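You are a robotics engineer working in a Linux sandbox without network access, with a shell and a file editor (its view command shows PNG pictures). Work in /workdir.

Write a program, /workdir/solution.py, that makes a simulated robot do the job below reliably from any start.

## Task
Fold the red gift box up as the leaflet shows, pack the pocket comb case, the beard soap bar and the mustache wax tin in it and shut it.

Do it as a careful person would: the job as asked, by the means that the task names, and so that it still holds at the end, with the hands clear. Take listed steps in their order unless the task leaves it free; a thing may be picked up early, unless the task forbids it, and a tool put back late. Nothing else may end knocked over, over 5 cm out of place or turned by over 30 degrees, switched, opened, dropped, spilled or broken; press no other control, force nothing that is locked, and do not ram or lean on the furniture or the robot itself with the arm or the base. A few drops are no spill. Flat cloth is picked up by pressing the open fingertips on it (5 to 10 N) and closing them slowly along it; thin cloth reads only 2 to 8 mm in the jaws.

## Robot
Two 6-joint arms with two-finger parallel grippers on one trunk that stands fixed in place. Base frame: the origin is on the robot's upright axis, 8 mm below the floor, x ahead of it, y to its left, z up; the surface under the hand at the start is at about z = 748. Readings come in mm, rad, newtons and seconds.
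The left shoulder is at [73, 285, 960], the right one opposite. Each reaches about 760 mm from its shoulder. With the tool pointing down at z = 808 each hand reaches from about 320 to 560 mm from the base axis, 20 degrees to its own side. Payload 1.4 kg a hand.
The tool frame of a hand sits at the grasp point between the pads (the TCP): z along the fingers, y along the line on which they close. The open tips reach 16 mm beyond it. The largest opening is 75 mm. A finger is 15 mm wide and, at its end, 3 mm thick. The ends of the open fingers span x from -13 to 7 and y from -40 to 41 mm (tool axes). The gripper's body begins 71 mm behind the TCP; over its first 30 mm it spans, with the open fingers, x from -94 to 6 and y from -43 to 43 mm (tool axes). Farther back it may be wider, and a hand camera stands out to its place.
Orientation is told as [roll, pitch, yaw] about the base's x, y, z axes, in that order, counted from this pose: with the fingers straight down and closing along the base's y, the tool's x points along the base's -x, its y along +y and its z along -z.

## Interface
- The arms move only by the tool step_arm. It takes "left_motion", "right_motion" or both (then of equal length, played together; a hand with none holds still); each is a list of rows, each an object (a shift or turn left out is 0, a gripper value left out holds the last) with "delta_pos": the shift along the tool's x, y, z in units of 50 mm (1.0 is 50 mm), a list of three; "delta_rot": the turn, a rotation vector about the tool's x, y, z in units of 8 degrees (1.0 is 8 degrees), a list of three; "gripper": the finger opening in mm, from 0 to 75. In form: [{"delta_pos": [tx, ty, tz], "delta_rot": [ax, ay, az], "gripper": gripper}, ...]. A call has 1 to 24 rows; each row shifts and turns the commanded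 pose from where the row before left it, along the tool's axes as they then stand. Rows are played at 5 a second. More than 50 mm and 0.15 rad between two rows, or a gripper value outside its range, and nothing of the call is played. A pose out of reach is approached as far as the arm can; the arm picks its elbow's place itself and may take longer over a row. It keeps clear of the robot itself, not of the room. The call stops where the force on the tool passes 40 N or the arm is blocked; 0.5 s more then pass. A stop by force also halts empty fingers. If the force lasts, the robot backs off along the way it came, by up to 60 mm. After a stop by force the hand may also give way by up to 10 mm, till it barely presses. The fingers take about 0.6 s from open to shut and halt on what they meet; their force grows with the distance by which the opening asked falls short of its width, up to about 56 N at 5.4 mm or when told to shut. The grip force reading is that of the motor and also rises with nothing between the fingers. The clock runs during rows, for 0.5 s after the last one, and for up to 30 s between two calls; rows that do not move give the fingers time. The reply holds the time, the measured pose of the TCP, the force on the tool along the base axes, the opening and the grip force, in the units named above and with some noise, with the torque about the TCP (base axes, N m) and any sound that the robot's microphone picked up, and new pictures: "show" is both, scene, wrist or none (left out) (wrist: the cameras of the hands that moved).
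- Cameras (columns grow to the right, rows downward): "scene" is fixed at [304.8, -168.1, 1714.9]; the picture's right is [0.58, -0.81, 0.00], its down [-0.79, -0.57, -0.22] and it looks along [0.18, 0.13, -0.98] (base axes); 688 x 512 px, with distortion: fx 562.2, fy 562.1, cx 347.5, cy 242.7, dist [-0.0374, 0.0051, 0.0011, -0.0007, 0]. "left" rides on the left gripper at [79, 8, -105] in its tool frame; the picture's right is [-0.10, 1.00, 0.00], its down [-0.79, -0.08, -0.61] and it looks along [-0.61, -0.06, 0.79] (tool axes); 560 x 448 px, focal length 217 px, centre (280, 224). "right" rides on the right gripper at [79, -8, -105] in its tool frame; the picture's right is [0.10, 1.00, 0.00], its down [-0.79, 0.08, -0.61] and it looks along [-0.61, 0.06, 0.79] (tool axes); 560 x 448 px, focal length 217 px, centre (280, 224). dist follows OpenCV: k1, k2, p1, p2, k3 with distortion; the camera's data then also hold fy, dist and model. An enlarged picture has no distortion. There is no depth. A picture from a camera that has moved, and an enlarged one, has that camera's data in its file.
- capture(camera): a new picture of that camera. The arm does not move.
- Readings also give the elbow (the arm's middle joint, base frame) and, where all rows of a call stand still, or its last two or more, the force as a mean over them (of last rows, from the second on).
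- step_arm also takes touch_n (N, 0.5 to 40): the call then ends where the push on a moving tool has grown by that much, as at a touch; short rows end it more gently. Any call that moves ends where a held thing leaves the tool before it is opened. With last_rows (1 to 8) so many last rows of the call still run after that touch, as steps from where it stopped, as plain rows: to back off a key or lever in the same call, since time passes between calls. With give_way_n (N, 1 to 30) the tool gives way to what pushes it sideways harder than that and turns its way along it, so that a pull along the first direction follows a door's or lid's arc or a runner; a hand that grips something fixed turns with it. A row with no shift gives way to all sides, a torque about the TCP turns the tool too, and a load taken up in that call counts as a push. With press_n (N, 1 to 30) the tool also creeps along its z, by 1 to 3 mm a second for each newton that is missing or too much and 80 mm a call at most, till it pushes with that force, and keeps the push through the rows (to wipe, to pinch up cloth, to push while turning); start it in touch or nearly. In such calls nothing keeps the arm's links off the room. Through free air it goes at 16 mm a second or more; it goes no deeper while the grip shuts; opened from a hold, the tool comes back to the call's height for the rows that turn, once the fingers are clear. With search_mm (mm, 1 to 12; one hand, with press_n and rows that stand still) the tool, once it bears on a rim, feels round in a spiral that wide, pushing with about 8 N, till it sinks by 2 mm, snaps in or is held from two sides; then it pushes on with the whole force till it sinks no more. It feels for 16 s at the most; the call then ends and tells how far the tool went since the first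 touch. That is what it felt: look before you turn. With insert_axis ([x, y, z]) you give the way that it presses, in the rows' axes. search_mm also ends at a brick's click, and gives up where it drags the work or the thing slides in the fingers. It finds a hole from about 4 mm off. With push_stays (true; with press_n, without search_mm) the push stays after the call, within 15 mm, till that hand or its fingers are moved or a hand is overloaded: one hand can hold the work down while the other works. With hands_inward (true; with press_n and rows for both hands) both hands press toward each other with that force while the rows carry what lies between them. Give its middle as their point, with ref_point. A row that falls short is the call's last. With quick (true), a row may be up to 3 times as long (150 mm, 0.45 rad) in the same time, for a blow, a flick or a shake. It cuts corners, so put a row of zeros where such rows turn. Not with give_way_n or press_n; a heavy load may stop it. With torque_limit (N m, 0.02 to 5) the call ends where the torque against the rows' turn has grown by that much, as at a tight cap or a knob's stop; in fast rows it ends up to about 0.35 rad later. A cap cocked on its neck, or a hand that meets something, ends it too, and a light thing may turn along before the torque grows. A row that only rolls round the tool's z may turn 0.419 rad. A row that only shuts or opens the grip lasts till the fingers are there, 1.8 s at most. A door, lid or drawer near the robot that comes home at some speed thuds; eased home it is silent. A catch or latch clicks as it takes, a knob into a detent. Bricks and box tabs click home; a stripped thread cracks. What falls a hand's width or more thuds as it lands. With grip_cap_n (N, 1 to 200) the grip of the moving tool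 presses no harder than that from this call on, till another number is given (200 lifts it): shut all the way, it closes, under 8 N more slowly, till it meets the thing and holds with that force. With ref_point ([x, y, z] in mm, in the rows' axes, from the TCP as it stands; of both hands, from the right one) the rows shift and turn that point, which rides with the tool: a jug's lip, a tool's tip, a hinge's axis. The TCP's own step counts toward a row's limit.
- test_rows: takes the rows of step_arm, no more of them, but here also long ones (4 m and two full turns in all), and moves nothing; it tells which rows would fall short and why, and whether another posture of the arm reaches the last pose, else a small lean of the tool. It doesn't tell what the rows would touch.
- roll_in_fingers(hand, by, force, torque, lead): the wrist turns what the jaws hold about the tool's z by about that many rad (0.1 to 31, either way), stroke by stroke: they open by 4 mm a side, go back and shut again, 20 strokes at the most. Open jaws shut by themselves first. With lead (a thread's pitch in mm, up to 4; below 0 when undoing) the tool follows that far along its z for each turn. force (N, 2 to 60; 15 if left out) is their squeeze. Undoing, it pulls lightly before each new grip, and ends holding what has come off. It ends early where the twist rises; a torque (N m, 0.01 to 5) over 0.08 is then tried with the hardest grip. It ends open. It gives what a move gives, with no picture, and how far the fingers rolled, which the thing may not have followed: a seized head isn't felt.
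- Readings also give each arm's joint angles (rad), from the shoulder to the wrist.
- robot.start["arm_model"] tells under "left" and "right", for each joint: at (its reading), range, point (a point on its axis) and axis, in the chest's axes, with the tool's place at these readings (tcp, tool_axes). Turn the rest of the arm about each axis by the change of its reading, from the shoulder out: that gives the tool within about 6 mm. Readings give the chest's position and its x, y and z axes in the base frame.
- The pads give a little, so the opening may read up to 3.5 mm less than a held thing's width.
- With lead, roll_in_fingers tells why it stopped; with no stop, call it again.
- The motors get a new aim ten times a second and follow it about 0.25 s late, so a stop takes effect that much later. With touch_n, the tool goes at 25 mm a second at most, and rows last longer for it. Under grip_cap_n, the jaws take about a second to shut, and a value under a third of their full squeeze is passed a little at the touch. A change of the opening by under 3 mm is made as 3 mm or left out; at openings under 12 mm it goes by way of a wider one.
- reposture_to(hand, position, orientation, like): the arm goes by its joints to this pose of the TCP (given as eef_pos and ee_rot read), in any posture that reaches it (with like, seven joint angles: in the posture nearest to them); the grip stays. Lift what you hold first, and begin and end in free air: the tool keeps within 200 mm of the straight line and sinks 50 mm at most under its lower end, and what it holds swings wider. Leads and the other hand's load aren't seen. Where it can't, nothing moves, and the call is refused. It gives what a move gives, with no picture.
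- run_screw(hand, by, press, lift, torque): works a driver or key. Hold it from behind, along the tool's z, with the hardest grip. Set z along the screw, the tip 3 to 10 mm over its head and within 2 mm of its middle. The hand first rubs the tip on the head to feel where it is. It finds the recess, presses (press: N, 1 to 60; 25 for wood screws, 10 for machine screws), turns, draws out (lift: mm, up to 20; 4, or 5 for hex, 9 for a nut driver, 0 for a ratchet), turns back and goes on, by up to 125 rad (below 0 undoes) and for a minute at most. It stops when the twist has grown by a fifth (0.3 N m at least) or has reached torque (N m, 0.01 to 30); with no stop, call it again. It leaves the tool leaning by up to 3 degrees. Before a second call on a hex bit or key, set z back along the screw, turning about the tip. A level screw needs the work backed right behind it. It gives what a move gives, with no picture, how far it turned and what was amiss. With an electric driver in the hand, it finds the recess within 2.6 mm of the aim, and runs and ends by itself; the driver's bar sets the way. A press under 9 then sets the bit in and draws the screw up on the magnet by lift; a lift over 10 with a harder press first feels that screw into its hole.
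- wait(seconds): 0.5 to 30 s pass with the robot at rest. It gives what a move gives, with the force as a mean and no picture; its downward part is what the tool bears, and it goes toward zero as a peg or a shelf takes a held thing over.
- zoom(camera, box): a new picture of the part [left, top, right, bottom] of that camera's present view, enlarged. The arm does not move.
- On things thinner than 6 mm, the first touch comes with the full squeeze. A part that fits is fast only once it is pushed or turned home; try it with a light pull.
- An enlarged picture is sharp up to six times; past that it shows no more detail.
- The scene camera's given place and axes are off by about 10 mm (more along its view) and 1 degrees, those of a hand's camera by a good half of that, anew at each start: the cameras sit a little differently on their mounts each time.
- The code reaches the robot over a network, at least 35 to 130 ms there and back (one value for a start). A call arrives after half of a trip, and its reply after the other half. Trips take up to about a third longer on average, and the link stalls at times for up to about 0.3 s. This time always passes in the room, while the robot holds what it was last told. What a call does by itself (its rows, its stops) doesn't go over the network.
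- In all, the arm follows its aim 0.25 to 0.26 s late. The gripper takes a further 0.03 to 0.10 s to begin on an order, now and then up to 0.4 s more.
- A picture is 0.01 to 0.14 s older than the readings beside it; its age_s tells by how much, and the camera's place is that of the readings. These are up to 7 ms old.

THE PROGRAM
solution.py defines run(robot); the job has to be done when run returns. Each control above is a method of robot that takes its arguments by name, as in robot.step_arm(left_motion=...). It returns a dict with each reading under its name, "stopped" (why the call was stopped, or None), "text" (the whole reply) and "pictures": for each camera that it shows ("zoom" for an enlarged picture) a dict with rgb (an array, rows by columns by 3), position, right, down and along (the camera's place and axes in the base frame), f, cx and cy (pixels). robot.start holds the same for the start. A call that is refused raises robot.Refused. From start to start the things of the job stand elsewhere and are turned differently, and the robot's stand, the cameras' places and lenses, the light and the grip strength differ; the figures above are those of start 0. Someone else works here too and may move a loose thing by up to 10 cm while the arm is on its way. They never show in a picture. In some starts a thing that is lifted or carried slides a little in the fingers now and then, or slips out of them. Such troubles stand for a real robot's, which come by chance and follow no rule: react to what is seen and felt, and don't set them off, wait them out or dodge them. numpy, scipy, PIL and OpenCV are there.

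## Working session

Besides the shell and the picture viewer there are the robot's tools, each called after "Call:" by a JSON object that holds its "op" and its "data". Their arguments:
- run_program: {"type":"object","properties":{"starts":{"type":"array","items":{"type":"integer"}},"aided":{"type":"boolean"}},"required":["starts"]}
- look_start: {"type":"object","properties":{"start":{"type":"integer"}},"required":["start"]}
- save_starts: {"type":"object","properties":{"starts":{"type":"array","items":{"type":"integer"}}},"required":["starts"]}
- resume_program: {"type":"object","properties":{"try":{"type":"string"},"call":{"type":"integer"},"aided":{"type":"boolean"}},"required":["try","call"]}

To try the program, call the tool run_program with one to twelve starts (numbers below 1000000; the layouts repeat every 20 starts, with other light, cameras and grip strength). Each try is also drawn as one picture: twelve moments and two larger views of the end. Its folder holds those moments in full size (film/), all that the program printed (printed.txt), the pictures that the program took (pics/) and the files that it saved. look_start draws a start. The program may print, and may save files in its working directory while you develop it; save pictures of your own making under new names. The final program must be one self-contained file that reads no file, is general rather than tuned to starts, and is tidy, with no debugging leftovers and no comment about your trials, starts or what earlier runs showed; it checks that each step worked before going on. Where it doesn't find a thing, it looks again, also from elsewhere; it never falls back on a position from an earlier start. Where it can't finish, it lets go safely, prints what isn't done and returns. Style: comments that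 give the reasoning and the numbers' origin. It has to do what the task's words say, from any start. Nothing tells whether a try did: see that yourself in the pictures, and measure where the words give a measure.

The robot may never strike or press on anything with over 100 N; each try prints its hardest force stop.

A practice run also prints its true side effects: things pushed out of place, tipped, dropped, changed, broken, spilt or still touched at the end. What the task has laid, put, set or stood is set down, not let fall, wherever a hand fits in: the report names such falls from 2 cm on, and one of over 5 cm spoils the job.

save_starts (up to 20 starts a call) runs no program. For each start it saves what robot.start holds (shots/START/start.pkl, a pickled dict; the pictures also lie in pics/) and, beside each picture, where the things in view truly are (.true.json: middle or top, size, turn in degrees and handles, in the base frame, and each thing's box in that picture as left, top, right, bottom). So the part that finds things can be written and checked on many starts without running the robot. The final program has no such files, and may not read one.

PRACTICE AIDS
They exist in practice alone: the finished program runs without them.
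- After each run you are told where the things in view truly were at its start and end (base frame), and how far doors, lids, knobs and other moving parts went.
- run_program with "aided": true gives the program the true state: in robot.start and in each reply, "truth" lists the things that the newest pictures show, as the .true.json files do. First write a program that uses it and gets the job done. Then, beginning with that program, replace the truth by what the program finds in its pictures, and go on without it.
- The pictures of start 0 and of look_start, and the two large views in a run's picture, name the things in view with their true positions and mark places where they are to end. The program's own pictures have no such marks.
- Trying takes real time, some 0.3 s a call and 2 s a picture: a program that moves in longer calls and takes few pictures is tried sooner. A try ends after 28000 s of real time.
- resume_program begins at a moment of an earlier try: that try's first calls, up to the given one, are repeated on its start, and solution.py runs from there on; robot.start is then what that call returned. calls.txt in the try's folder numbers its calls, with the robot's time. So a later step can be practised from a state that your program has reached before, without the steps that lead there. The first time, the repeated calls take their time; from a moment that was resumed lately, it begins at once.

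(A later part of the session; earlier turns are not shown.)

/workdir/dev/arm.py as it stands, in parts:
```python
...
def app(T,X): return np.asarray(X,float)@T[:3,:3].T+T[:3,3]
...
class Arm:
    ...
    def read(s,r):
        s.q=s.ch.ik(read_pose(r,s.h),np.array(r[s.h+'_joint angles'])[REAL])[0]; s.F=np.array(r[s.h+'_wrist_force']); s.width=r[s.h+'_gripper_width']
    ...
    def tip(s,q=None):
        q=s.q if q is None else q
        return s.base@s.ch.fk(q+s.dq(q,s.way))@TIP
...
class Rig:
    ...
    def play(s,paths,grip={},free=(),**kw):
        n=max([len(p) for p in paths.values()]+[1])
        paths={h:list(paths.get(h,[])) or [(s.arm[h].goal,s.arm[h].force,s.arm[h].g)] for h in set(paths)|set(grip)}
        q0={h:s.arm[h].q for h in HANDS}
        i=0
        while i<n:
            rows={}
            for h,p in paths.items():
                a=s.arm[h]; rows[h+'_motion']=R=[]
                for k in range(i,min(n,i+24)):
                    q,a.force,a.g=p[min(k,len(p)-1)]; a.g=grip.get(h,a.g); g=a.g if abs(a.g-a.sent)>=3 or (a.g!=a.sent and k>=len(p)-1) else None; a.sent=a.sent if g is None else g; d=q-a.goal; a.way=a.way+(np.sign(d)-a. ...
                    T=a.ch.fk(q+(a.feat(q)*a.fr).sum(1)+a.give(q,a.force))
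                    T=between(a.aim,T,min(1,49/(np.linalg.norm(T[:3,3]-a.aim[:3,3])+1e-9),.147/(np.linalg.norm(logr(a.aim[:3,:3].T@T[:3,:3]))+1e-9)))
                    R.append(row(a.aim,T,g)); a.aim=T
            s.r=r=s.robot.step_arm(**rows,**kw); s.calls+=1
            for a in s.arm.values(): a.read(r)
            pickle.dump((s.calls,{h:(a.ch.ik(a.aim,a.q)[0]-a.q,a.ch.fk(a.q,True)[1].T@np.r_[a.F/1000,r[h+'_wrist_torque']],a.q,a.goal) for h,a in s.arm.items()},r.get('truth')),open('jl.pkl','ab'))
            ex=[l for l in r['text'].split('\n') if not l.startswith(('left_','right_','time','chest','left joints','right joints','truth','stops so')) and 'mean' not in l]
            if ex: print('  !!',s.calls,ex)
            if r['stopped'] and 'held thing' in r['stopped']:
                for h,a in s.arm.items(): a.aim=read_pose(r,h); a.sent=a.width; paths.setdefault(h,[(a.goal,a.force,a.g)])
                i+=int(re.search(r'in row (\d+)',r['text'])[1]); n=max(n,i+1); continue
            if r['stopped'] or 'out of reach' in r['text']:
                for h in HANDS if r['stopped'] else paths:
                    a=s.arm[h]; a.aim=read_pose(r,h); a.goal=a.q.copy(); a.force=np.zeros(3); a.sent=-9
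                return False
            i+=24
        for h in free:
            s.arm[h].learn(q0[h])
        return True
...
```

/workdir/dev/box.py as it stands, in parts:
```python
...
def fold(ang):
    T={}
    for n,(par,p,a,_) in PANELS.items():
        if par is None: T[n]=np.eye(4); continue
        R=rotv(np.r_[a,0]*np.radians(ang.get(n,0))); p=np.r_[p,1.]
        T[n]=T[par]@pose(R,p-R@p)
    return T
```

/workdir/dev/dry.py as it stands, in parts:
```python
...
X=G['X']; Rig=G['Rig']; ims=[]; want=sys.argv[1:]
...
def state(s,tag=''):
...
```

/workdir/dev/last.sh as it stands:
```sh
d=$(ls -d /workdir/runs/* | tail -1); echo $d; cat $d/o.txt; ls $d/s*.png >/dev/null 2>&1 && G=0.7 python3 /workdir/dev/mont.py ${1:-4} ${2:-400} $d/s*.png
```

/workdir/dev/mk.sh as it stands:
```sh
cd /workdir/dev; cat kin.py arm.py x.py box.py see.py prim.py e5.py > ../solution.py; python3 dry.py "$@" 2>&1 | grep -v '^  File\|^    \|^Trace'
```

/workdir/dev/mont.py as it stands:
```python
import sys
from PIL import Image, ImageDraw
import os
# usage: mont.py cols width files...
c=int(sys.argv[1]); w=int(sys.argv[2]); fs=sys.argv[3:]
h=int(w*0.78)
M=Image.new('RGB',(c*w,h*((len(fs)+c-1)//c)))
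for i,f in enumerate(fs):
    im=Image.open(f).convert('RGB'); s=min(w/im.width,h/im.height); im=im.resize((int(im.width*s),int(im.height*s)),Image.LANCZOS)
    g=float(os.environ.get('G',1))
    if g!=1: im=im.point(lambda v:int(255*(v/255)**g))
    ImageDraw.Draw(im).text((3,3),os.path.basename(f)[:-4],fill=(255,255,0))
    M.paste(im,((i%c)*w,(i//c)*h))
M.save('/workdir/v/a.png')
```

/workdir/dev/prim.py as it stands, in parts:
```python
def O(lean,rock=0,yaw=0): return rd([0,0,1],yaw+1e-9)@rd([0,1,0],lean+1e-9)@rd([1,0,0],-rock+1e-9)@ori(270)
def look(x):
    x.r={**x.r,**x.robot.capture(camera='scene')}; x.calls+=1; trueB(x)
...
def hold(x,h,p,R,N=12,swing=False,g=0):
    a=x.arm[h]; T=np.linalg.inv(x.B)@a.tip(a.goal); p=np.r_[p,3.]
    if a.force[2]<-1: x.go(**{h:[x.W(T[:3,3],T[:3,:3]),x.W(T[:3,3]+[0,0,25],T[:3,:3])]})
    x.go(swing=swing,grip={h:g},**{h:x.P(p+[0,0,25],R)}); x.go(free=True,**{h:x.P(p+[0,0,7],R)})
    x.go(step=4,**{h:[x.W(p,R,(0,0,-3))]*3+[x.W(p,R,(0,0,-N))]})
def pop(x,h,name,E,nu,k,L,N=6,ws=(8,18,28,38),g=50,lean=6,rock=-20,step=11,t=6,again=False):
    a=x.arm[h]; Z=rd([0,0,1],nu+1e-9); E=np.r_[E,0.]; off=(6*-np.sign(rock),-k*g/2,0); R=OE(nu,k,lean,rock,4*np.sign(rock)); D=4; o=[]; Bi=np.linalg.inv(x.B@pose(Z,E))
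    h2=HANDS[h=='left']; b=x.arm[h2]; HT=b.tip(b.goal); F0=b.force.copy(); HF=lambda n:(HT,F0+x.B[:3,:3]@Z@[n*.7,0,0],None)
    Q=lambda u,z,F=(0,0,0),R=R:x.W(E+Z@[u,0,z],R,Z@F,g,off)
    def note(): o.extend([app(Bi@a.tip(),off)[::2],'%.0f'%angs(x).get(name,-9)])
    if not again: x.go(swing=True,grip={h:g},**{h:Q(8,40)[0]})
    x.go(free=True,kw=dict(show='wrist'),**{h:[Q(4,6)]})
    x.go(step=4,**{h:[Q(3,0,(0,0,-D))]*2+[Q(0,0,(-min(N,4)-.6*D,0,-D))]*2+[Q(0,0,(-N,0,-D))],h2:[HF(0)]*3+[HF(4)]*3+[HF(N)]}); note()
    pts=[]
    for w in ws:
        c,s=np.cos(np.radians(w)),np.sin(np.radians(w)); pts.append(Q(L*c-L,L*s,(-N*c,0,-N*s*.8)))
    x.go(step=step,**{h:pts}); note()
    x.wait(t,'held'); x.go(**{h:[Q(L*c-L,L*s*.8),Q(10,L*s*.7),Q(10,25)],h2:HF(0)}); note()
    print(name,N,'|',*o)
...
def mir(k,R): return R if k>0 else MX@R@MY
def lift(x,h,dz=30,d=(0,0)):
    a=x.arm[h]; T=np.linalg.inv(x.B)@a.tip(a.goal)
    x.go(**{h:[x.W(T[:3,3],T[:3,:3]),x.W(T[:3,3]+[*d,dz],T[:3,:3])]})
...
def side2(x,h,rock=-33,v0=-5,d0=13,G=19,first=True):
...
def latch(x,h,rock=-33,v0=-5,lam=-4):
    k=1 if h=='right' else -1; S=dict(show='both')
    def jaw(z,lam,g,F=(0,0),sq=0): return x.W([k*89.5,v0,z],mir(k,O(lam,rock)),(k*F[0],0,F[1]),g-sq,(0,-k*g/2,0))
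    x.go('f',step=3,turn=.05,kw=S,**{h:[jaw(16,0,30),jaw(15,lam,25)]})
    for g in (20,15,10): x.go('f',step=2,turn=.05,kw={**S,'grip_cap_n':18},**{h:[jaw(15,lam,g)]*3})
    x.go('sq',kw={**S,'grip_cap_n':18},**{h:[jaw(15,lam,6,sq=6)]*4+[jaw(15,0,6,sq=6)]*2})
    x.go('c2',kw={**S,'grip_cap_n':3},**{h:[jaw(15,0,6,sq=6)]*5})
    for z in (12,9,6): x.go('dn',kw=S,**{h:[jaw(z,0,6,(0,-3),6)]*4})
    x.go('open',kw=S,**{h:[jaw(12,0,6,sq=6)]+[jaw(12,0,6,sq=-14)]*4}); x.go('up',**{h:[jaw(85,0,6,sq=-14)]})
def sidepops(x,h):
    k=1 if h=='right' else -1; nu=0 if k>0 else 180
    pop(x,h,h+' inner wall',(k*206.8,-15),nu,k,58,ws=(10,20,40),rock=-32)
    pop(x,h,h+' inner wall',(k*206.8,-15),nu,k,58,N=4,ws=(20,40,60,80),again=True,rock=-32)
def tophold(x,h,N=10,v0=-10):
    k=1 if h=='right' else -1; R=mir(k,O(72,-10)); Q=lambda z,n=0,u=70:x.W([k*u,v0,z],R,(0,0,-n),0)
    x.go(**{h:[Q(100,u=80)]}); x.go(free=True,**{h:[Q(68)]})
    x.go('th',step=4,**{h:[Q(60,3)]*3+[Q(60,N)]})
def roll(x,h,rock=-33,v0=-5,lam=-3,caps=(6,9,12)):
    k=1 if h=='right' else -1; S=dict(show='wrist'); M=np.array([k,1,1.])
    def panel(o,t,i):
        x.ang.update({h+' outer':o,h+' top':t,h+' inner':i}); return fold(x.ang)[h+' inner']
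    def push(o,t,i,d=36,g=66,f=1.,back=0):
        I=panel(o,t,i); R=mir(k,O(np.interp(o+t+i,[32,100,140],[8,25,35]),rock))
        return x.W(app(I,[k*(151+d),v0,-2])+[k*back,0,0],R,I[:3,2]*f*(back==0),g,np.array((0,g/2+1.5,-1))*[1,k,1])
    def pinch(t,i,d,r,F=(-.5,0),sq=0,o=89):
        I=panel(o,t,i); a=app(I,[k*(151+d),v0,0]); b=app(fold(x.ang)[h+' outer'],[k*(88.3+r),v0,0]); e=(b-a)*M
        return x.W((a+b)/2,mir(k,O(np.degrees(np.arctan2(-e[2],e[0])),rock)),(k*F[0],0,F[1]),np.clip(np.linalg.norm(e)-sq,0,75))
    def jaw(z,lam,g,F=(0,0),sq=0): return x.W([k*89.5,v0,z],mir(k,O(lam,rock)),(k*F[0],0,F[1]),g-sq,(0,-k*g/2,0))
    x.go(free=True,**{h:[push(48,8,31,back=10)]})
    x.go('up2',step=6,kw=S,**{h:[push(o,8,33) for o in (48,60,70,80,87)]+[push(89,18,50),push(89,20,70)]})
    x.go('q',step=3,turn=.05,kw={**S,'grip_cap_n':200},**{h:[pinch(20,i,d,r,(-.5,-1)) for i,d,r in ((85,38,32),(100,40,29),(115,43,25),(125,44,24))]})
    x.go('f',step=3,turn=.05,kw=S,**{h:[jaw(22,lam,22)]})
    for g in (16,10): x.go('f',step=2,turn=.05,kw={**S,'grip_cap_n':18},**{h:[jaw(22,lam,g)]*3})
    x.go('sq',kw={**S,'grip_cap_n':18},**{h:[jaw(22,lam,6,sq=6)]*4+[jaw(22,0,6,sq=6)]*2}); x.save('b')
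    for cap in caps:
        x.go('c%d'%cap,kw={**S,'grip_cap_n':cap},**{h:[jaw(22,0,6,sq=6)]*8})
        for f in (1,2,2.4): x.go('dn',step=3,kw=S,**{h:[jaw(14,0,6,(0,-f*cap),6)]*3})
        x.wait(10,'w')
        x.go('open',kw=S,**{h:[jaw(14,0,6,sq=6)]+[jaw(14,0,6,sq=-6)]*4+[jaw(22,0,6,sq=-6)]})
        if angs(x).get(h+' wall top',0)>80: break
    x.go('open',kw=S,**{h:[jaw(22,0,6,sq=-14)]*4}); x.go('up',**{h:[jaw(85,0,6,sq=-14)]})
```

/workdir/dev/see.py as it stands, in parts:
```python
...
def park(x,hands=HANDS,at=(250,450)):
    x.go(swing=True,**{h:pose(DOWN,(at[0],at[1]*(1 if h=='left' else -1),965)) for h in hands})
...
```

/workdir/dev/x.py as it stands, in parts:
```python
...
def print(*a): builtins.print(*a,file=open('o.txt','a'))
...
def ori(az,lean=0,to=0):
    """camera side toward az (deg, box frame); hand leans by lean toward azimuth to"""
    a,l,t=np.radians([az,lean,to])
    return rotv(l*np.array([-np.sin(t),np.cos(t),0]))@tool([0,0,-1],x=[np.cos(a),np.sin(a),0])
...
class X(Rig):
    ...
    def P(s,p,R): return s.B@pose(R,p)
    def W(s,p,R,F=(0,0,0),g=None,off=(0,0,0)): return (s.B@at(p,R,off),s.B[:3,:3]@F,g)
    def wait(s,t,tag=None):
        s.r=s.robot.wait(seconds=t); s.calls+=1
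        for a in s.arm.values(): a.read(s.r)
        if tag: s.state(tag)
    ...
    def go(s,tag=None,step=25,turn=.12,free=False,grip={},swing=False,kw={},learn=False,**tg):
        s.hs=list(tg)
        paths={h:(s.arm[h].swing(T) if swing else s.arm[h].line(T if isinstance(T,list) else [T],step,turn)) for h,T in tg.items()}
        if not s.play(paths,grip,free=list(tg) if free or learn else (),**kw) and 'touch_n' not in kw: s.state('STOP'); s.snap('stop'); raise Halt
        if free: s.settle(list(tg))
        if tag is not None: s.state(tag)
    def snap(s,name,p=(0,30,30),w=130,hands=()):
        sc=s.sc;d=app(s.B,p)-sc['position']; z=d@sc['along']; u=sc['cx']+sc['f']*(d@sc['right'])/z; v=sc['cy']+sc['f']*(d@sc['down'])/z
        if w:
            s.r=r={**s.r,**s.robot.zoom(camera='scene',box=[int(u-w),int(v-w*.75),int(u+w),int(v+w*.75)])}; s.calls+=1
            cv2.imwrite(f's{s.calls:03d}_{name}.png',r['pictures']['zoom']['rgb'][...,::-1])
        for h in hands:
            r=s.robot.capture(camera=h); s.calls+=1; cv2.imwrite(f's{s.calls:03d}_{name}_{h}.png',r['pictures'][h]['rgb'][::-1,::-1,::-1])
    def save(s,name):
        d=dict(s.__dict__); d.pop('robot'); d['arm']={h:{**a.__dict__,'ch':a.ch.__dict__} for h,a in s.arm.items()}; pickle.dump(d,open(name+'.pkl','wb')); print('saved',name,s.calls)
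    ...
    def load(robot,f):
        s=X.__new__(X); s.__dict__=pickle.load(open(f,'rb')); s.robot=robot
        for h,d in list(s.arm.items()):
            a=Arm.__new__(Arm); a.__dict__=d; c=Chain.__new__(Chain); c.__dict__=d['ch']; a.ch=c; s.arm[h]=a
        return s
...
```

```bash
cd /workdir/dev; python3 - <<'E'
s=open('prim.py').read()
s=s[:s.index('def roll(')]
s+='''def roll(x,h,rock=-33,v0=-5,du=0,dz=0):
    k=1 if h=='right' else -1; S=dict(show='wrist'); M=np.array([k,1,1.])
    def panel(o,t,i):
        x.ang.update({h+' outer':o,h+' top':t,h+' inner':i}); return fold(x.ang)[h+' inner']
    def die(u,z,lam,g,F=(0,0)): return x.W([k*(u+du),v0,z+dz],mir(k,O(lam,rock)),(-k*F[0],0,-F[1]),g,(6,k*g/2,0))
    def push(o,back=0):
        p=app(panel(o,8,33),[k*(151+12),v0,-1])*M; return die(p[0]+back,p[2],55,19,(.6*(back==0),0))
    x.go(free=True,**{h:[push(48,10)]})
    x.go('up2',step=6,kw={**S,'grip_cap_n':200},**{h:[push(o) for o in (48,60,70,80,88)]})
    for a in ((78.3,68,55,19,(4,4)),(78.3,62,47,16,(4,6)),(78.3,56,32,13,(3.5,7)),(77.3,50,22,13,(2.5,7)),(76.8,46,15,13,(2,7))):
        x.go('die',step=2,turn=.05,kw=S,**{h:[die(*a)]*2})
    x.wait(5,'w')
    x.go('low',step=3,turn=.05,kw=S,**{h:[die(72,46,15,18,(.5,1)),die(64,36,12,26,(.5,1)),die(58,22,6,32,(.5,.5))]})
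    latch(x,h,rock,v0)
'''
open('prim.py','w').write(s)
E
cat > e5.py <<'E'
def run(robot):
    x=X.load(robot,'/workdir/runs/075_start2/a.pkl'); roll(x,'right'); x.wait(10); look(x); x.state(); x.save('a')
E
sh mk.sh | cut -c1-90 | head -8
```

```text
up2 rows 13 joint (21, 'r3') gap (245.9, 6, 0) body 56 low 29 tip 44 l0:left inner=2 r4:ri
die rows 6 joint (21, 'r3') gap (241.7, 6, 0) body 56 low 29 tip 99 l0:left inner=2 r4:rig
die rows 4 joint (22, 'r3') gap (242.8, 6, 0) body 56 low 29 tip 99 l0:left inner=2 r4:rig
die rows 7 joint (24, 'r3') gap (243.3, 6, 0) body 56 low 29 tip 99 l0:left inner=2 r4:rig
die rows 5 joint (30, 'r3') gap (229.0, 6, 8) body 56 low 29 tip 99 l0:left inner=2 r4:rig
die rows 4 joint (35, 'r3') gap (218.5, 6, 8) body 56 low 29 tip 99 l0:left inner=2 r4:rig
low rows 12 joint (38, 'r3') gap (196.2, 6, 3) body 54 low 29 tip 18 l0:left inner=2 r4:ri
f rows 5 joint (45, 'r3') gap (170.4, 8, 12) body 49 low 29 tip 9 l0:left inner=2 r5:right
```

Call:
{"op": "resume_program", "data": {"try": "075_start2", "call": 234, "aided": true}}

```text
start 2: the program ran to its end; ended at 471 s after 24 calls; force stops 0; side effects: gift box left inner is still touched; picture: runs/077_start2/film.png
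truly, at the start (base frame, mm): red gift box middle [294.0, -11.0, 740.0], turned -96.0 degrees; pocket comb case middle [451.0, -274.0, 747.0], turned 103.0 degrees; red gift box inside top [298.0, -12.0, 741.0], turned -96.0 degrees; beard soap bar middle [376.0, -442.0, 749.0], turned -41.0 degrees; mustache wax tin middle [416.0, 338.0, 748.0], turned 178.0 degrees; red gift box front wall middle [210.0, -2.0, 740.0], turned to 0.0 degrees (shut 90.0, open 0.0); red gift box left outer wall middle [306.0, 106.0, 740.0], turned to -0.0 degrees (shut 90.0, open 0.0); red gift box left front ear middle [223.0, 107.0, 740.0], turned to -0.0 degrees (shut 90.0, open 0.0); red gift box left wall top middle [310.0, 137.0, 740.0], turned to 0.0 degrees (shut 90.0, open 0.0); red gift box right wall top middle [279.0, -159.0, 740.0], turned to 0.0 degrees (shut 90.0, open 0.0); red gift box right inner wall middle [276.0, -190.0, 740.0], turned to 0.0 degrees (shut 90.0, open 0.0); red gift box back wall middle [379.0, -20.0, 740.0], turned to -0.0 degrees (shut 90.0, open 0.0); red gift box right outer wall middle [282.0, -128.0, 740.0], turned to -0.0 degrees (shut 90.0, open 0.0); red gift box left back ear middle [389.0, 90.0, 740.0], turned to 0.0 degrees (shut 90.0, open 0.0); red gift box left inner wall middle [313.0, 167.0, 740.0], turned to 0.0 degrees (shut 90.0, open 0.0); red gift box right back ear middle [366.0, -130.0, 740.0], turned to 0.0 degrees (shut 90.0, open 0.0)
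truly, at the end (base frame, mm): red gift box middle [390.0, -2.0, 740.0], turned -89.0 degrees; pocket comb case middle [451.0, -274.0, 747.0], turned 103.0 degrees; red gift box inside top [394.0, -2.0, 741.0], turned -89.0 degrees; beard soap bar middle [376.0, -442.0, 749.0], turned -41.0 degrees; red gift box left inner wall middle [386.0, 177.0, 740.0], turned to 0.2 degrees (shut 90.0, open 0.0); red gift box right wall top middle [391.0, -89.0, 799.0], turned to 75.9 degrees (shut 90.0, open 0.0); red gift box left wall top middle [386.0, 146.0, 740.0], turned to -0.2 degrees (shut 90.0, open 0.0); red gift box right inner wall middle [391.0, -86.0, 771.0], turned to 103.2 degrees (shut 90.0, open 0.0); red gift box right outer wall middle [392.0, -91.0, 770.0], turned to 89.6 degrees (shut 90.0, open 0.0); red gift box right front ear middle [359.0, -89.0, 769.0], turned to 89.5 degrees (shut 90.0, open 0.0); red gift box left outer wall middle [387.0, 115.0, 740.0], turned to -0.0 degrees (shut 90.0, open 0.0); red gift box right lid wing middle [454.0, -103.0, 855.0], turned to -2.3 degrees (shut 90.0, open 0.0); red gift box right back ear middle [424.0, -88.0, 769.0], turned to 89.5 degrees (shut 90.0, open 0.0); red gift box left front ear middle [324.0, 106.0, 768.0], turned to -14.7 degrees (shut 90.0, open 0.0); red gift box left back ear middle [455.0, 107.0, 767.0], turned to -24.6 degrees (shut 90.0, open 0.0); red gift box front wall middle [332.0, -4.0, 769.0], turned to 87.4 degrees (shut 90.0, open 0.0)
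truly, parts that move: red gift box front wall turns from 90 (shut) to 0 (open) degrees: 0 at the start, 0 to 87.7 on the way, 87.4 at the end; red gift box left outer wall turns from 90 (shut) to 0 (open) degrees: -0 at the start, -0.4 to 0.6 on the way, -0 at the end; red gift box left front ear turns from 90 (shut) to 0 (open) degrees: -0 at the start, -14.8 to -0 on the way, -14.7 at the end; red gift box left wall top turns from 90 (shut) to 0 (open) degrees: 0 at the start, -0.2 to 0.1 on the way, -0.2 at the end; red gift box right wall top turns from 90 (shut) to 0 (open) degrees: 0 at the start, 0 to 81.8 on the way, 75.9 at the end; red gift box right inner wall turns from 90 (shut) to 0 (open) degrees: 0 at the start, 0 to 111.4 on the way, 103.2 at the end; red gift box back wall turns from 90 (shut) to 0 (open) degrees: -0 at the start, -0 to 86.8 on the way, 86.8 at the end; red gift box right outer wall turns from 90 (shut) to 0 (open) degrees: -0 at the start, -0 to 90.7 on the way, 89.6 at the end
```

```bash
cd /workdir; sh dev/last.sh 3 500 | sed 's/Lbe=-25 Lfe=-15//' | cut -c1-175
```

```text
/workdir/runs/077_start2
237 up2 R[92.9  2.4 70. ] g20 F[2 0 2] box[0 0 1] y-89 t0  Rbe=95 Rfe=93 Riw=30 Rlg=-2 Row=86 Rwt=8 bw=87 fw=88
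238 die R[84.6  0.1 64.1] g20 F[ 4 -1  5] box[0 0 1] y-89 t0  Rbe=95 Rfe=98 Riw=44 Rlg=-2 Row=91 Rwt=14 bw=87 fw=88
239 die R[85.  -0.6 60.9] g14 F[4 0 4] box[0 0 1] y-89 t0  Rbe=97 Rfe=101 Riw=62 Rlg=-2 Row=91 Rwt=28 bw=87 fw=88
  !! 240 ['stopped in row 7 (right hand): the held thing left the tool; the commanded pose is now the measured one']
241 die R[83.3 -1.3 56.2] g13 F[ 5 -2  8] box[0 0 1] y-89 t0  Rbe=97 Rfe=100 Riw=83 Rlg=-2 Row=91 Rwt=48 bw=87 fw=88
242 die R[83.  -1.8 50.8] g12 F[1 1 4] box[0 0 1] y-89 t0 Lfe=-15 Rbe=95 Rfe=94 Riw=83 Rlg=-2 Row=90 Rwt=70 bw=87 fw=88
243 die R[82.9 -6.2 41.2] g12 F[1 2 2] box[0 0 1] y-89 t0  Rbe=90 Rfe=90 Riw=84 Rlg=-2 Row=89 Rwt=81 bw=87 fw=88
244 w R[83.3 -8.6 38.7] g12 F[0 0 1] box[0 0 1] y-89 t0  Rbe=89 Rfe=89 Riw=85 Rlg=-2 Row=89 Rwt=82 bw=87 fw=88
245 low R[73.6 -4.3 21.3] g31 F[ 1 -1  2] box[0 0 1] y-89 t0  Rbe=90 Rfe=90 Riw=76 Row=88 Rwt=74 bw=87 fw=88
246 f R[78.2 -5.3 14.4] g25 F[2 0 0] box[0 0 2] y-89 t0  Rbe=90 Rfe=90 Riw=83 Row=90 Rwt=80 bw=87 fw=88
247 f R[79.7 -5.8 13.9] g19 F[-1  0  0] box[0 0 1] y-89 t0  Rbe=92 Rfe=93 Riw=87 Row=90 Rwt=82 bw=87 fw=88
248 f R[81.7 -5.9 14.8] g14 F[-1  1 -1] box[0 1 2] y-89 t0  Rbe=92 Rfe=92 Riw=98 Row=90 Rwt=75 bw=87 fw=88
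249 f R[84.3 -6.1 16.2] g6 F[ 2 -1  2] box[0 1 2] y-89 t1  Rbe=90 Rfe=90 Riw=110 Row=90 Rwt=70 bw=87 fw=88
250 sq R[85.  -5.3 14.9] g6 F[-1  1  0] box[0 1 2] y-89 t0  Rbe=90 Rfe=90 Riw=111 Row=90 Rwt=69 bw=87 fw=88
251 c2 R[84.8 -5.4 15.2] g6 F[-2  1 -1] box[0 1 2] y-89 t0  Rbe=90 Rfe=90 Riw=111 Row=90 Rwt=69 bw=87 fw=88
252 dn R[84.2 -6.8 13.6] g6 F[ 0 -1  5] box[0 1 1] y-89 t0  Rbe=90 Rfe=90 Riw=111 Row=90 Rwt=69 bw=87 fw=88
253 dn R[84.4 -6.8 13.2] g6 F[ 0 -2  8] box[0 1 1] y-89 t0  Rbe=90 Rfe=90 Riw=110 Row=90 Rwt=70 bw=87 fw=88
254 dn R[84.  -6.4 10.1] g6 F[ 1 -1  7] box[0 1 1] y-89 t0  Rbe=90 Rfe=90 Riw=104 Row=90 Rwt=77 bw=87 fw=88
255 open R[87.7 -8.9 10.1] g20 F[ 0  0 -1] box[0 1 1] y-89 t0  Rbe=90 Rfe=90 Riw=103 Row=90 Rwt=76 bw=87 fw=88
256 up R[85.2 -7.5 83.9] g20 F[-1  0 -1] box[0 1 1] y-89 t0  Rbe=90 Rfe=90 Riw=103 Rlg=-2 Row=90 Rwt=76 bw=87 fw=88
258  R[85.1 -9.2 83.8] g20 F[ 0 -1 -1] box[0 0 1] y-89 t0  Rbe=90 Rfe=90 Riw=103 Rlg=-2 Row=90 Rwt=76 bw=87 fw=87
saved a 258
```

```bash
cd /workdir/dev
cat > e5.py <<'E'
def run(robot):
    x=X.load(robot,'/workdir/runs/077_start2/a.pkl'); tophold(x,'right',12); 
    a=x.arm['right']; x.go('20',right=[(a.tip(a.goal),np.array([0,0,-22.]),0)]); x.wait(8,'w'); lift(x,'right'); x.wait(5); look(x); x.state()
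E
sh mk.sh | cut -c1-150 | head -8
```

```text
th rows 7 joint (24, 'r5') gap (234.1, 6, 0) body 87 low 29 tip 99 l0:left inner=1 r4:right front ear=8 r4:right outer=5 r4:right top=0 r0:right inner
20 rows 4 joint (24, 'r5') gap (234.1, 6, 0) body 87 low 29 tip 99 l0:left inner=1 r4:right front ear=8 r4:right outer=5 r4:right top=0 r0:right inner
 rows 10 joint (24, 'r5') gap (228.8, 6, 0) body 87 low 29 tip 60 l0:left inner=1 r4:right inner=2 r2:right wing=5
```

Call:
{"op": "resume_program", "data": {"try": "077_start2", "call": 258, "aided": true}}

```text
start 2: the program ran to its end; ended at 496 s after 9 calls; force stops 0; side effects: gift box left inner is still touched; picture: runs/078_start2/film.png
truly, at the start (base frame, mm): red gift box middle [294.0, -11.0, 740.0], turned -96.0 degrees; pocket comb case middle [451.0, -274.0, 747.0], turned 103.0 degrees; red gift box inside top [298.0, -12.0, 741.0], turned -96.0 degrees; beard soap bar middle [376.0, -442.0, 749.0], turned -41.0 degrees; mustache wax tin middle [416.0, 338.0, 748.0], turned 178.0 degrees; red gift box front wall middle [210.0, -2.0, 740.0], turned to 0.0 degrees (shut 90.0, open 0.0); red gift box left outer wall middle [306.0, 106.0, 740.0], turned to -0.0 degrees (shut 90.0, open 0.0); red gift box left front ear middle [223.0, 107.0, 740.0], turned to -0.0 degrees (shut 90.0, open 0.0); red gift box left wall top middle [310.0, 137.0, 740.0], turned to 0.0 degrees (shut 90.0, open 0.0); red gift box right wall top middle [279.0, -159.0, 740.0], turned to 0.0 degrees (shut 90.0, open 0.0); red gift box right inner wall middle [276.0, -190.0, 740.0], turned to 0.0 degrees (shut 90.0, open 0.0); red gift box back wall middle [379.0, -20.0, 740.0], turned to -0.0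 degrees (shut 90.0, open 0.0); red gift box right outer wall middle [282.0, -128.0, 740.0], turned to -0.0 degrees (shut 90.0, open 0.0); red gift box left back ear middle [389.0, 90.0, 740.0], turned to 0.0 degrees (shut 90.0, open 0.0); red gift box left inner wall middle [313.0, 167.0, 740.0], turned to 0.0 degrees (shut 90.0, open 0.0); red gift box right back ear middle [366.0, -130.0, 740.0], turned to 0.0 degrees (shut 90.0, open 0.0)
truly, at the end (base frame, mm): red gift box middle [390.0, -2.0, 740.0], turned -89.0 degrees; pocket comb case middle [451.0, -274.0, 747.0], turned 103.0 degrees; red gift box inside top [394.0, -2.0, 741.0], turned -89.0 degrees; beard soap bar middle [376.0, -442.0, 749.0], turned -41.0 degrees; mustache wax tin middle [416.0, 338.0, 748.0], turned 178.0 degrees; red gift box left inner wall middle [386.0, 177.0, 740.0], turned to 0.2 degrees (shut 90.0, open 0.0); red gift box right wall top middle [391.0, -89.0, 798.0], turned to 95.6 degrees (shut 90.0, open 0.0); red gift box left wall top middle [386.0, 146.0, 740.0], turned to -0.2 degrees (shut 90.0, open 0.0); red gift box right outer wall middle [392.0, -91.0, 770.0], turned to 89.5 degrees (shut 90.0, open 0.0); red gift box right inner wall middle [391.0, -86.0, 769.0], turned to 83.7 degrees (shut 90.0, open 0.0); red gift box right front ear middle [359.0, -89.0, 769.0], turned to 89.5 degrees (shut 90.0, open 0.0); red gift box left outer wall middle [387.0, 115.0, 740.0], turned to -0.0 degrees (shut 90.0, open 0.0); red gift box right back ear middle [424.0, -88.0, 769.0], turned to 89.5 degrees (shut 90.0, open 0.0); red gift box right lid wing middle [453.0, -103.0, 855.0], turned to -2.3 degrees (shut 90.0, open 0.0); red gift box left front ear middle [324.0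, 106.0, 768.0], turned to -14.7 degrees (shut 90.0, open 0.0); red gift box left back ear middle [455.0, 107.0, 767.0], turned to -24.6 degrees (shut 90.0, open 0.0)
truly, parts that move: red gift box front wall turns from 90 (shut) to 0 (open) degrees: 0 at the start, 0 to 87.8 on the way, 87.5 at the end; red gift box left outer wall turns from 90 (shut) to 0 (open) degrees: -0 at the start, -0.4 to 0.6 on the way, -0 at the end; red gift box left front ear turns from 90 (shut) to 0 (open) degrees: -0 at the start, -14.8 to -0 on the way, -14.7 at the end; red gift box left wall top turns from 90 (shut) to 0 (open) degrees: 0 at the start, -0.2 to 0.1 on the way, -0.2 at the end; red gift box right wall top turns from 90 (shut) to 0 (open) degrees: 0 at the start, 0 to 96.8 on the way, 95.6 at the end; red gift box right inner wall turns from 90 (shut) to 0 (open) degrees: 0 at the start, 0 to 111.4 on the way, 83.7 at the end; red gift box back wall turns from 90 (shut) to 0 (open) degrees: -0 at the start, -0 to 86.8 on the way, 86.8 at the end; red gift box right outer wall turns from 90 (shut) to 0 (open) degrees: -0 at the start, -0 to 90.7 on the way, 89.5 at the end
```

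```bash
cd /workdir; sh dev/last.sh 3 500 | sed 's/Lbe=-25 Lfe=-15//' | cut -c1-175
```

```text
/workdir/runs/078_start2
  !! 262 ['heard: click, click']
262 th R[ 70.5 -10.1  56.3] g0 F[ 0 -1 13] box[0 0 1] y-89 t0  Rbe=90 Rfe=90 Riw=91 Rlg=-2 Row=90 Rwt=88 bw=87 fw=87
263 20 R[ 69.6 -11.7  52.7] g0 F[-1  1 22] box[0 0 1] y-89 t0  Rbe=90 Rfe=90 Riw=84 Rlg=-2 Row=90 Rwt=97 bw=87 fw=88
264 w R[ 69.7 -11.9  52.7] g0 F[-1 -1 21] box[0 0 1] y-89 t0  Rbe=90 Rfe=90 Riw=84 Rlg=-2 Row=90 Rwt=97 bw=87 fw=88
267  R[ 70.3 -12.3  87.6] g0 F[-1  1 -1] box[0 0 1] y-89 t0  Rbe=90 Rfe=90 Riw=84 Rlg=-2 Row=90 Rwt=96 bw=87 fw=88
```

```bash
cd /workdir/dev
python3 - <<'E'
s=open('prim.py').read()
s=s.replace("for z in (12,9,6): x.go('dn',kw=S,**{h:[jaw(z,0,6,(0,-3),6)]*4})","for z in (11,6): x.go('dn',step=.7,kw=S,**{h:[jaw(z,0,6,(0,-7),6)]*4})")
s=s.replace("jaw(16,0,30),jaw(15,lam,25)","jaw(19,0,30),jaw(18,lam,25)").replace("jaw(15,","jaw(18,").replace("for g in (20,15,10): x.go('f',","for g in (20,15,10): x.go(None,")
s=s.replace("x.go('die',step=2","x.go('die' if a[1]==56 else None,step=2")
open('prim.py','w').write(s)
s=open('arm.py').read()
s=s.replace("if ex: print(","if ex and 'held thing' not in ex[0]: print(")
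open('arm.py','w').write(s)
s=open('prim.py').read()
s=s.replace("x.go(step=4,**{h:[Q(3,0,(0,0,-D))]*2","x.go(step=2,**{h:[Q(3,0,(0,0,-1))]+[Q(3,0,(0,0,-2.5))]+[Q(3,0,(0,0,-D))]*2").replace("h2:[HF(0)]*3+","h2:[HF(0)]*7+")
open('prim.py','w').write(s)
E
cat > e5.py <<'E'
def run(robot):
    x=X.load(robot,'/workdir/runs/071_start2/a.pkl'); P=x.P; RH=ori(171,28,198)
    lift(x,'right',80); x.go(right=P([36,-7,75],mir(-1,RH)),grip=dict(right=0)); hold(x,'right',(36,-7),mir(-1,RH),12); look(x); x.state()
    sidepops(x,'left'); side2(x,'left')
    lift(x,'right',75); x.go(right=P([178,0,75],mir(-1,ori(180,40,180)))); hold(x,'right',(178,0),mir(-1,ori(180,40,180)),12,False,70); look(x)
    roll(x,'left'); tophold(x,'left',15); lift(x,'left'); look(x); x.save('a')
    x.go(left=P([-36,-7,90],RH),grip=dict(left=0)); hold(x,'left',(-36,-7),RH,12); lift(x,'right',40,(30,0)); look(x)
    sidepops(x,'right'); side2(x,'right'); lift(x,'left',85); tophold(x,'left'); look(x); x.save('b'); roll(x,'right'); tophold(x,'right',15); lift(x,'right');lift(x,'left'); park(x); look(x); x.state(); x.save('c'); x.snap('c')
E
sh mk.sh | grep WARN
```

```text
   WARN rows 12 joint (33, 'l3') gap (124.3, 7, 6) body 42 low 47 tip 1
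   WARN rows 12 joint (33, 'l3') gap (124.4, 7, 6) body 42 low 47 tip 1
   WARN rows 12 joint (28, 'r3') gap (124.3, 2, 3) body 47 low 45 tip 1
   WARN rows 12 joint (28, 'r3') gap (124.4, 2, 3) body 47 low 45 tip 1
```

Call:
{"op": "resume_program", "data": {"try": "071_start2", "call": 222, "aided": true}}

```text
start 2: the program ran to its end; ended at 693 s after 163 calls; force stops 0; side effects: none; picture: runs/079_start2/film.png
truly, at the start (base frame, mm): red gift box middle [294.0, -11.0, 740.0], turned -96.0 degrees; pocket comb case middle [451.0, -274.0, 747.0], turned 103.0 degrees; red gift box inside top [298.0, -12.0, 741.0], turned -96.0 degrees; beard soap bar middle [376.0, -442.0, 749.0], turned -41.0 degrees; mustache wax tin middle [416.0, 338.0, 748.0], turned 178.0 degrees; red gift box front wall middle [210.0, -2.0, 740.0], turned to 0.0 degrees (shut 90.0, open 0.0); red gift box left outer wall middle [306.0, 106.0, 740.0], turned to -0.0 degrees (shut 90.0, open 0.0); red gift box left front ear middle [223.0, 107.0, 740.0], turned to -0.0 degrees (shut 90.0, open 0.0); red gift box left wall top middle [310.0, 137.0, 740.0], turned to 0.0 degrees (shut 90.0, open 0.0); red gift box right wall top middle [279.0, -159.0, 740.0], turned to 0.0 degrees (shut 90.0, open 0.0); red gift box right inner wall middle [276.0, -190.0, 740.0], turned to 0.0 degrees (shut 90.0, open 0.0); red gift box back wall middle [379.0, -20.0, 740.0], turned to -0.0 degrees (shut 90.0, open 0.0); red gift box right outer wall middle [282.0, -128.0, 740.0], turned to -0.0 degrees (shut 90.0, open 0.0); red gift box left back ear middle [389.0, 90.0, 740.0], turned to 0.0 degrees (shut 90.0, open 0.0); red gift box left inner wall middle [313.0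, 167.0, 740.0], turned to 0.0 degrees (shut 90.0, open 0.0); red gift box right back ear middle [366.0, -130.0, 740.0], turned to 0.0 degrees (shut 90.0, open 0.0)
truly, at the end (base frame, mm): red gift box middle [422.0, 92.0, 796.0], turned -112.0 degrees; pocket comb case middle [451.0, -274.0, 747.0], turned 103.0 degrees; red gift box inside top [423.0, 91.0, 792.0], turned -112.0 degrees; beard soap bar middle [376.0, -442.0, 749.0], turned -41.0 degrees; mustache wax tin middle [416.0, 338.0, 748.0], turned 178.0 degrees; red gift box left front ear middle [479.0, 161.0, 829.0], turned to 89.5 degrees (shut 90.0, open 0.0); red gift box left outer wall middle [482.0, 163.0, 797.0], turned to 89.6 degrees (shut 90.0, open 0.0); red gift box left wall top middle [508.0, 150.0, 798.0], turned to 94.8 degrees (shut 90.0, open 0.0); red gift box front wall middle [447.0, 82.0, 854.0], turned to 87.9 degrees (shut 90.0, open 0.0)
truly, parts that move: red gift box front wall turns from 90 (shut) to 0 (open) degrees: 0 at the start, 0 to 88.1 on the way, 87.9 at the end; red gift box left outer wall turns from 90 (shut) to 0 (open) degrees: -0 at the start, -0 to 90.6 on the way, 89.6 at the end; red gift box left front ear turns from 90 (shut) to 0 (open) degrees: -0 at the start, -0 to 99 on the way, 89.5 at the end; red gift box left wall top turns from 90 (shut) to 0 (open) degrees: 0 at the start, -0.2 to 102.6 on the way, 94.8 at the end; red gift box right wall top turns from 90 (shut) to 0 (open) degrees: 0 at the start, -0.3 to 17.2 on the way, 6.2 at the end; red gift box right inner wall turns from 90 (shut) to 0 (open) degrees: 0 at the start, 0 to 55.1 on the way, 29.5 at the end; red gift box back wall turns from 90 (shut) to 0 (open) degrees: -0 at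 the start, -0 to 89.4 on the way, 89.4 at the end; red gift box right outer wall turns from 90 (shut) to 0 (open) degrees: -0 at the start, -0.1 to 90.5 on the way, 51.3 at the end
```

```bash
cd /workdir; sh dev/last.sh 1 700 | sed 's/[LR][bf]e=9[0-5] //g;s/Rlg=-2//' | cut -c1-175
```

```text
/workdir/runs/079_start2
232  R[ 37.1 -12.8   2.3] g0 F[ 1 -2 15] box[0 0 1] y-89 t0  bw=86 fw=88
241 held L[-166.7  -10.1   43.6] g50 F[-4 -1  2] box[0 1 1] y-89 t0 Liw=22 Lwt=18 bw=86 fw=88
left inner wall 6 | [-3.3  0.4] 0 [-16.   37.6] 22 [ 8.5 26.6] 8
250 held L[-143.3  -15.8   54.9] g50 F[-1 -1  1] box[0 1 1] y-89 t0 Liw=39 Low=7 Lwt=25 bw=86 fw=88
left inner wall 4 | [-2.4 -0. ] 7 [-39.3  50. ] 39 [ 8.6 25.7] 20
254 near L[-248.7    1.3   15. ] g69 F[ 0  1 -1] box[0 1 1] y-89 t0 Liw=20 Lwt=11  bw=86 fw=88
256 up L[-79.9  -3.6  62.5] g70 F[-1  0  1] box[0 1 1] y-90 t0 Liw=48 Low=85 Lwt=27 bw=86 fw=88
262 rel L[-155.6   -3.1   56.7] g19 F[-1 -1  0] box[0 1 1] y-90 t0 Liw=26 Low=46 Lwt=13 bw=86 fw=88
277 up2 L[-90.8   2.   71.3] g19 F[-1 -1  0] box[0 0 1] y-90 t0 Liw=27 Low=86 Lwt=15 bw=86 fw=88
280 die L[-83.7  -3.6  54.1] g12 F[-1  1  4] box[0 0 1] y-89 t0 Lfe=98 Liw=56 Low=91 Lwt=80 bw=86 fw=88
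283 w L[-82.   -6.5  41.9] g12 F[0 1 3] box[0 0 1] y-89 t0 Liw=60 Low=90 Lwt=102 bw=87 fw=88
284 low L[-72.4   0.   24.3] g32 F[-1 -1  1] box[0 0 1] y-89 t0 Lbe=89 Lfe=89 Liw=48 Low=89 Lwt=97 bw=86 fw=88
285 f L[-77.2   0.1  21. ] g24 F[-2 -1  0] box[0 0 1] y-89 t0 Liw=57 Low=90 Lwt=103 bw=86 fw=88
291 sq L[-83.7   0.9  22.3] g6 F[ 1  1 -1] box[ 0 -1  2] y-91 t0 Liw=111 Low=90 Lwt=69 bw=86 fw=88
292 c2 L[-83.3   0.5  22.1] g6 F[1 2 0] box[ 0 -1  1] y-91 t0 Liw=111 Low=90 Lwt=69 bw=86 fw=88
  !! 293 ['heard: click, click']
293 dn L[-83.1  -1.2  13.8] g7 F[0 0 8] box[ 0 -1  1] y-91 t0 Liw=93 Low=90 Lwt=88 bw=87 fw=88
294 dn L[-83.5  -1.5   7.3] g6 F[0 1 7] box[ 0 -1  1] y-91 t0 Liw=92 Low=90 Lwt=88 bw=87 fw=88
295 open L[-84.7  -1.4  14.7] g20 F[ 1 -1 -1] box[ 0 -1  1] y-91 t0 Liw=92 Low=90 Lwt=88 bw=87 fw=88
296 up L[-84.6  -3.3  88.3] g20 F[-1  1 -2] box[ 0 -1  1] y-91 t0 Liw=92 Low=90 Lwt=88 bw=87 fw=88
301 th L[-69.9 -12.   57.1] g0 F[-3 -2 18] box[ 0 -1  1] y-91 t0 Liw=84 Low=90 Lwt=96 bw=87 fw=88
saved a 303
320 held R[172.6 -10.3  37. ] g50 F[4 1 1] box[0 0 1] y-91 t0 Llg=51 Low=90 Lwt=95 Riw=19 Rwt=15 bw=88 fw=88 l=-4
right inner wall 6 | [0.2 0.8] 0 [-9.7 31.9] 19 [10.3 21.1] 8
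329 held R[142.  -17.1  50. ] g49 F[2 0 0] box[0 0 1] y-91 t0 Low=90 Lwt=95 Riw=46  Row=10 Rwt=17 bw=88 fw=88 l=-4
right inner wall 4 | [2.2 0.5] 7 [-40.1  45.6] 46 [ 8.5 23.8] 24
335 near R[245.2   2.4  15.2] g70 F[ 0  0 -1] box[0 0 1] y-91 t0 Llg=51 Low=90 Lwt=95 Riw=22 Row=3 Rwt=5 bw=88 fw=88 l=-4
337 up R[82.  -0.8 59.4] g70 F[1 0 2] box[0 0 1] y-91 t0 Liw=84 Low=90 Lwt=95 Riw=55 Row=90 Rwt=17 bw=88 fw=88
343 rel R[150.9  -2.7  57.4] g19 F[ 0 -1  0] box[0 0 1] y-91 t0 Liw=84 Low=90 Lwt=95 Riw=30 Row=50 Rwt=7 bw=88 fw=88
350 th L[-77.8 -11.4  24.3] g0 F[ 1 -1  0] box[33 24 57] y-105 t87 Liw=84 Low=90 Lwt=95 Riw=30 Row=51 Rwt=6 fw=88
saved b 351
356 up2 R[89.4 -0.  67.6] g19 F[1 0 1] box[-21 -13  57] y-106 t87 Liw=84 Low=90 Lwt=95 Riw=30 Row=51 Rwt=6 fw=88 l=-2
359 die R[ 94.1 -25.6  31.8] g13 F[0 0 0] box[-21 -13  57] y-106 t87 Liw=84 Low=90 Lwt=95 Riw=30 Row=51 Rwt=6 bw=88 fw=175 l=-89
362 w R[ 95.1 -23.2  24.5] g13 F[2 0 0] box[-21 -13  57] y-106 t87 Liw=84 Low=90 Lwt=95 Riw=30 Row=58 Rwt=6 bw=88 fw=175 l=-89
363 low R[70.5 -1.5 20.5] g31 F[ 2 -1  1] box[-61 -19  57] y-98 t88 Low=90 Lwt=95 Riw=30 Row=58 Rwt=6 bw=89 fw=88 l=-90
364 f R[76.1 -5.  14.6] g25 F[ 0 -1  1] box[-70 -21  57] y-96 t88 Llg=44 Low=90 Lwt=95 Riw=30 Row=60 bw=89 fw=88 l=-90
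368 sq R[85.7 -6.1 14.6] g0 F[-1  1  0] box[-70 -21  57] y-96 t88 Low=90 Lwt=95 Riw=30 Row=51 Rwt=6 bw=89 fw=88 l=-90
369 c2 R[85.7 -6.  14.6] g0 F[-1  0  0] box[-70 -21  57] y-96 t88 Low=90 Lwt=95 Riw=30 Row=51 Rwt=6 bw=89 fw=88 l=-90
370 dn R[ 91.9 -14.1   3.3] g0 F[ 0 -1  9] box[-70 -21  57] y-96 t88 Low=90 Lwt=95 Riw=30 Row=51 Rwt=6 bw=89 fw=88 l=-90
371 dn R[ 91.9 -14.    2.8] g0 F[ 2 -4 12] box[-70 -21  57] y-96 t88 Low=90 Lwt=95 Riw=30 Row=51 Rwt=6 bw=89 fw=88 l=-90
372 open R[86.3 -7.4  8.5] g20 F[ 0  0 -1] box[-70 -21  57] y-96 t88 Llg=44 Low=90 Lwt=95 Riw=30 Row=51 bw=89 fw=88 l=-2
373 up R[84.4 -7.5 80.9] g20 F[ 0  0 -1] box[-70 -21  57] y-96 t88 Llg=44 Low=90 Lwt=95 Riw=30 Row=51 bw=89 fw=88 l=-2
380 th R[ 86.1 -21.1   8.9] g0 F[0 1 0] box[-70 -21  57] y-96 t88 Llg=44 Low=90 Lwt=95 Riw=30 Row=51 bw=89 fw=88 l=-2
384  L[-320.9 -258.5  228.5] g0 F[ 0  1 -1] R[558.8 -92.9 230.7] g0 F[-2  0 -2] box[ -1 -24  57] y-112 t89 Low=90 Lwt=95 fw=88
saved c 384
```

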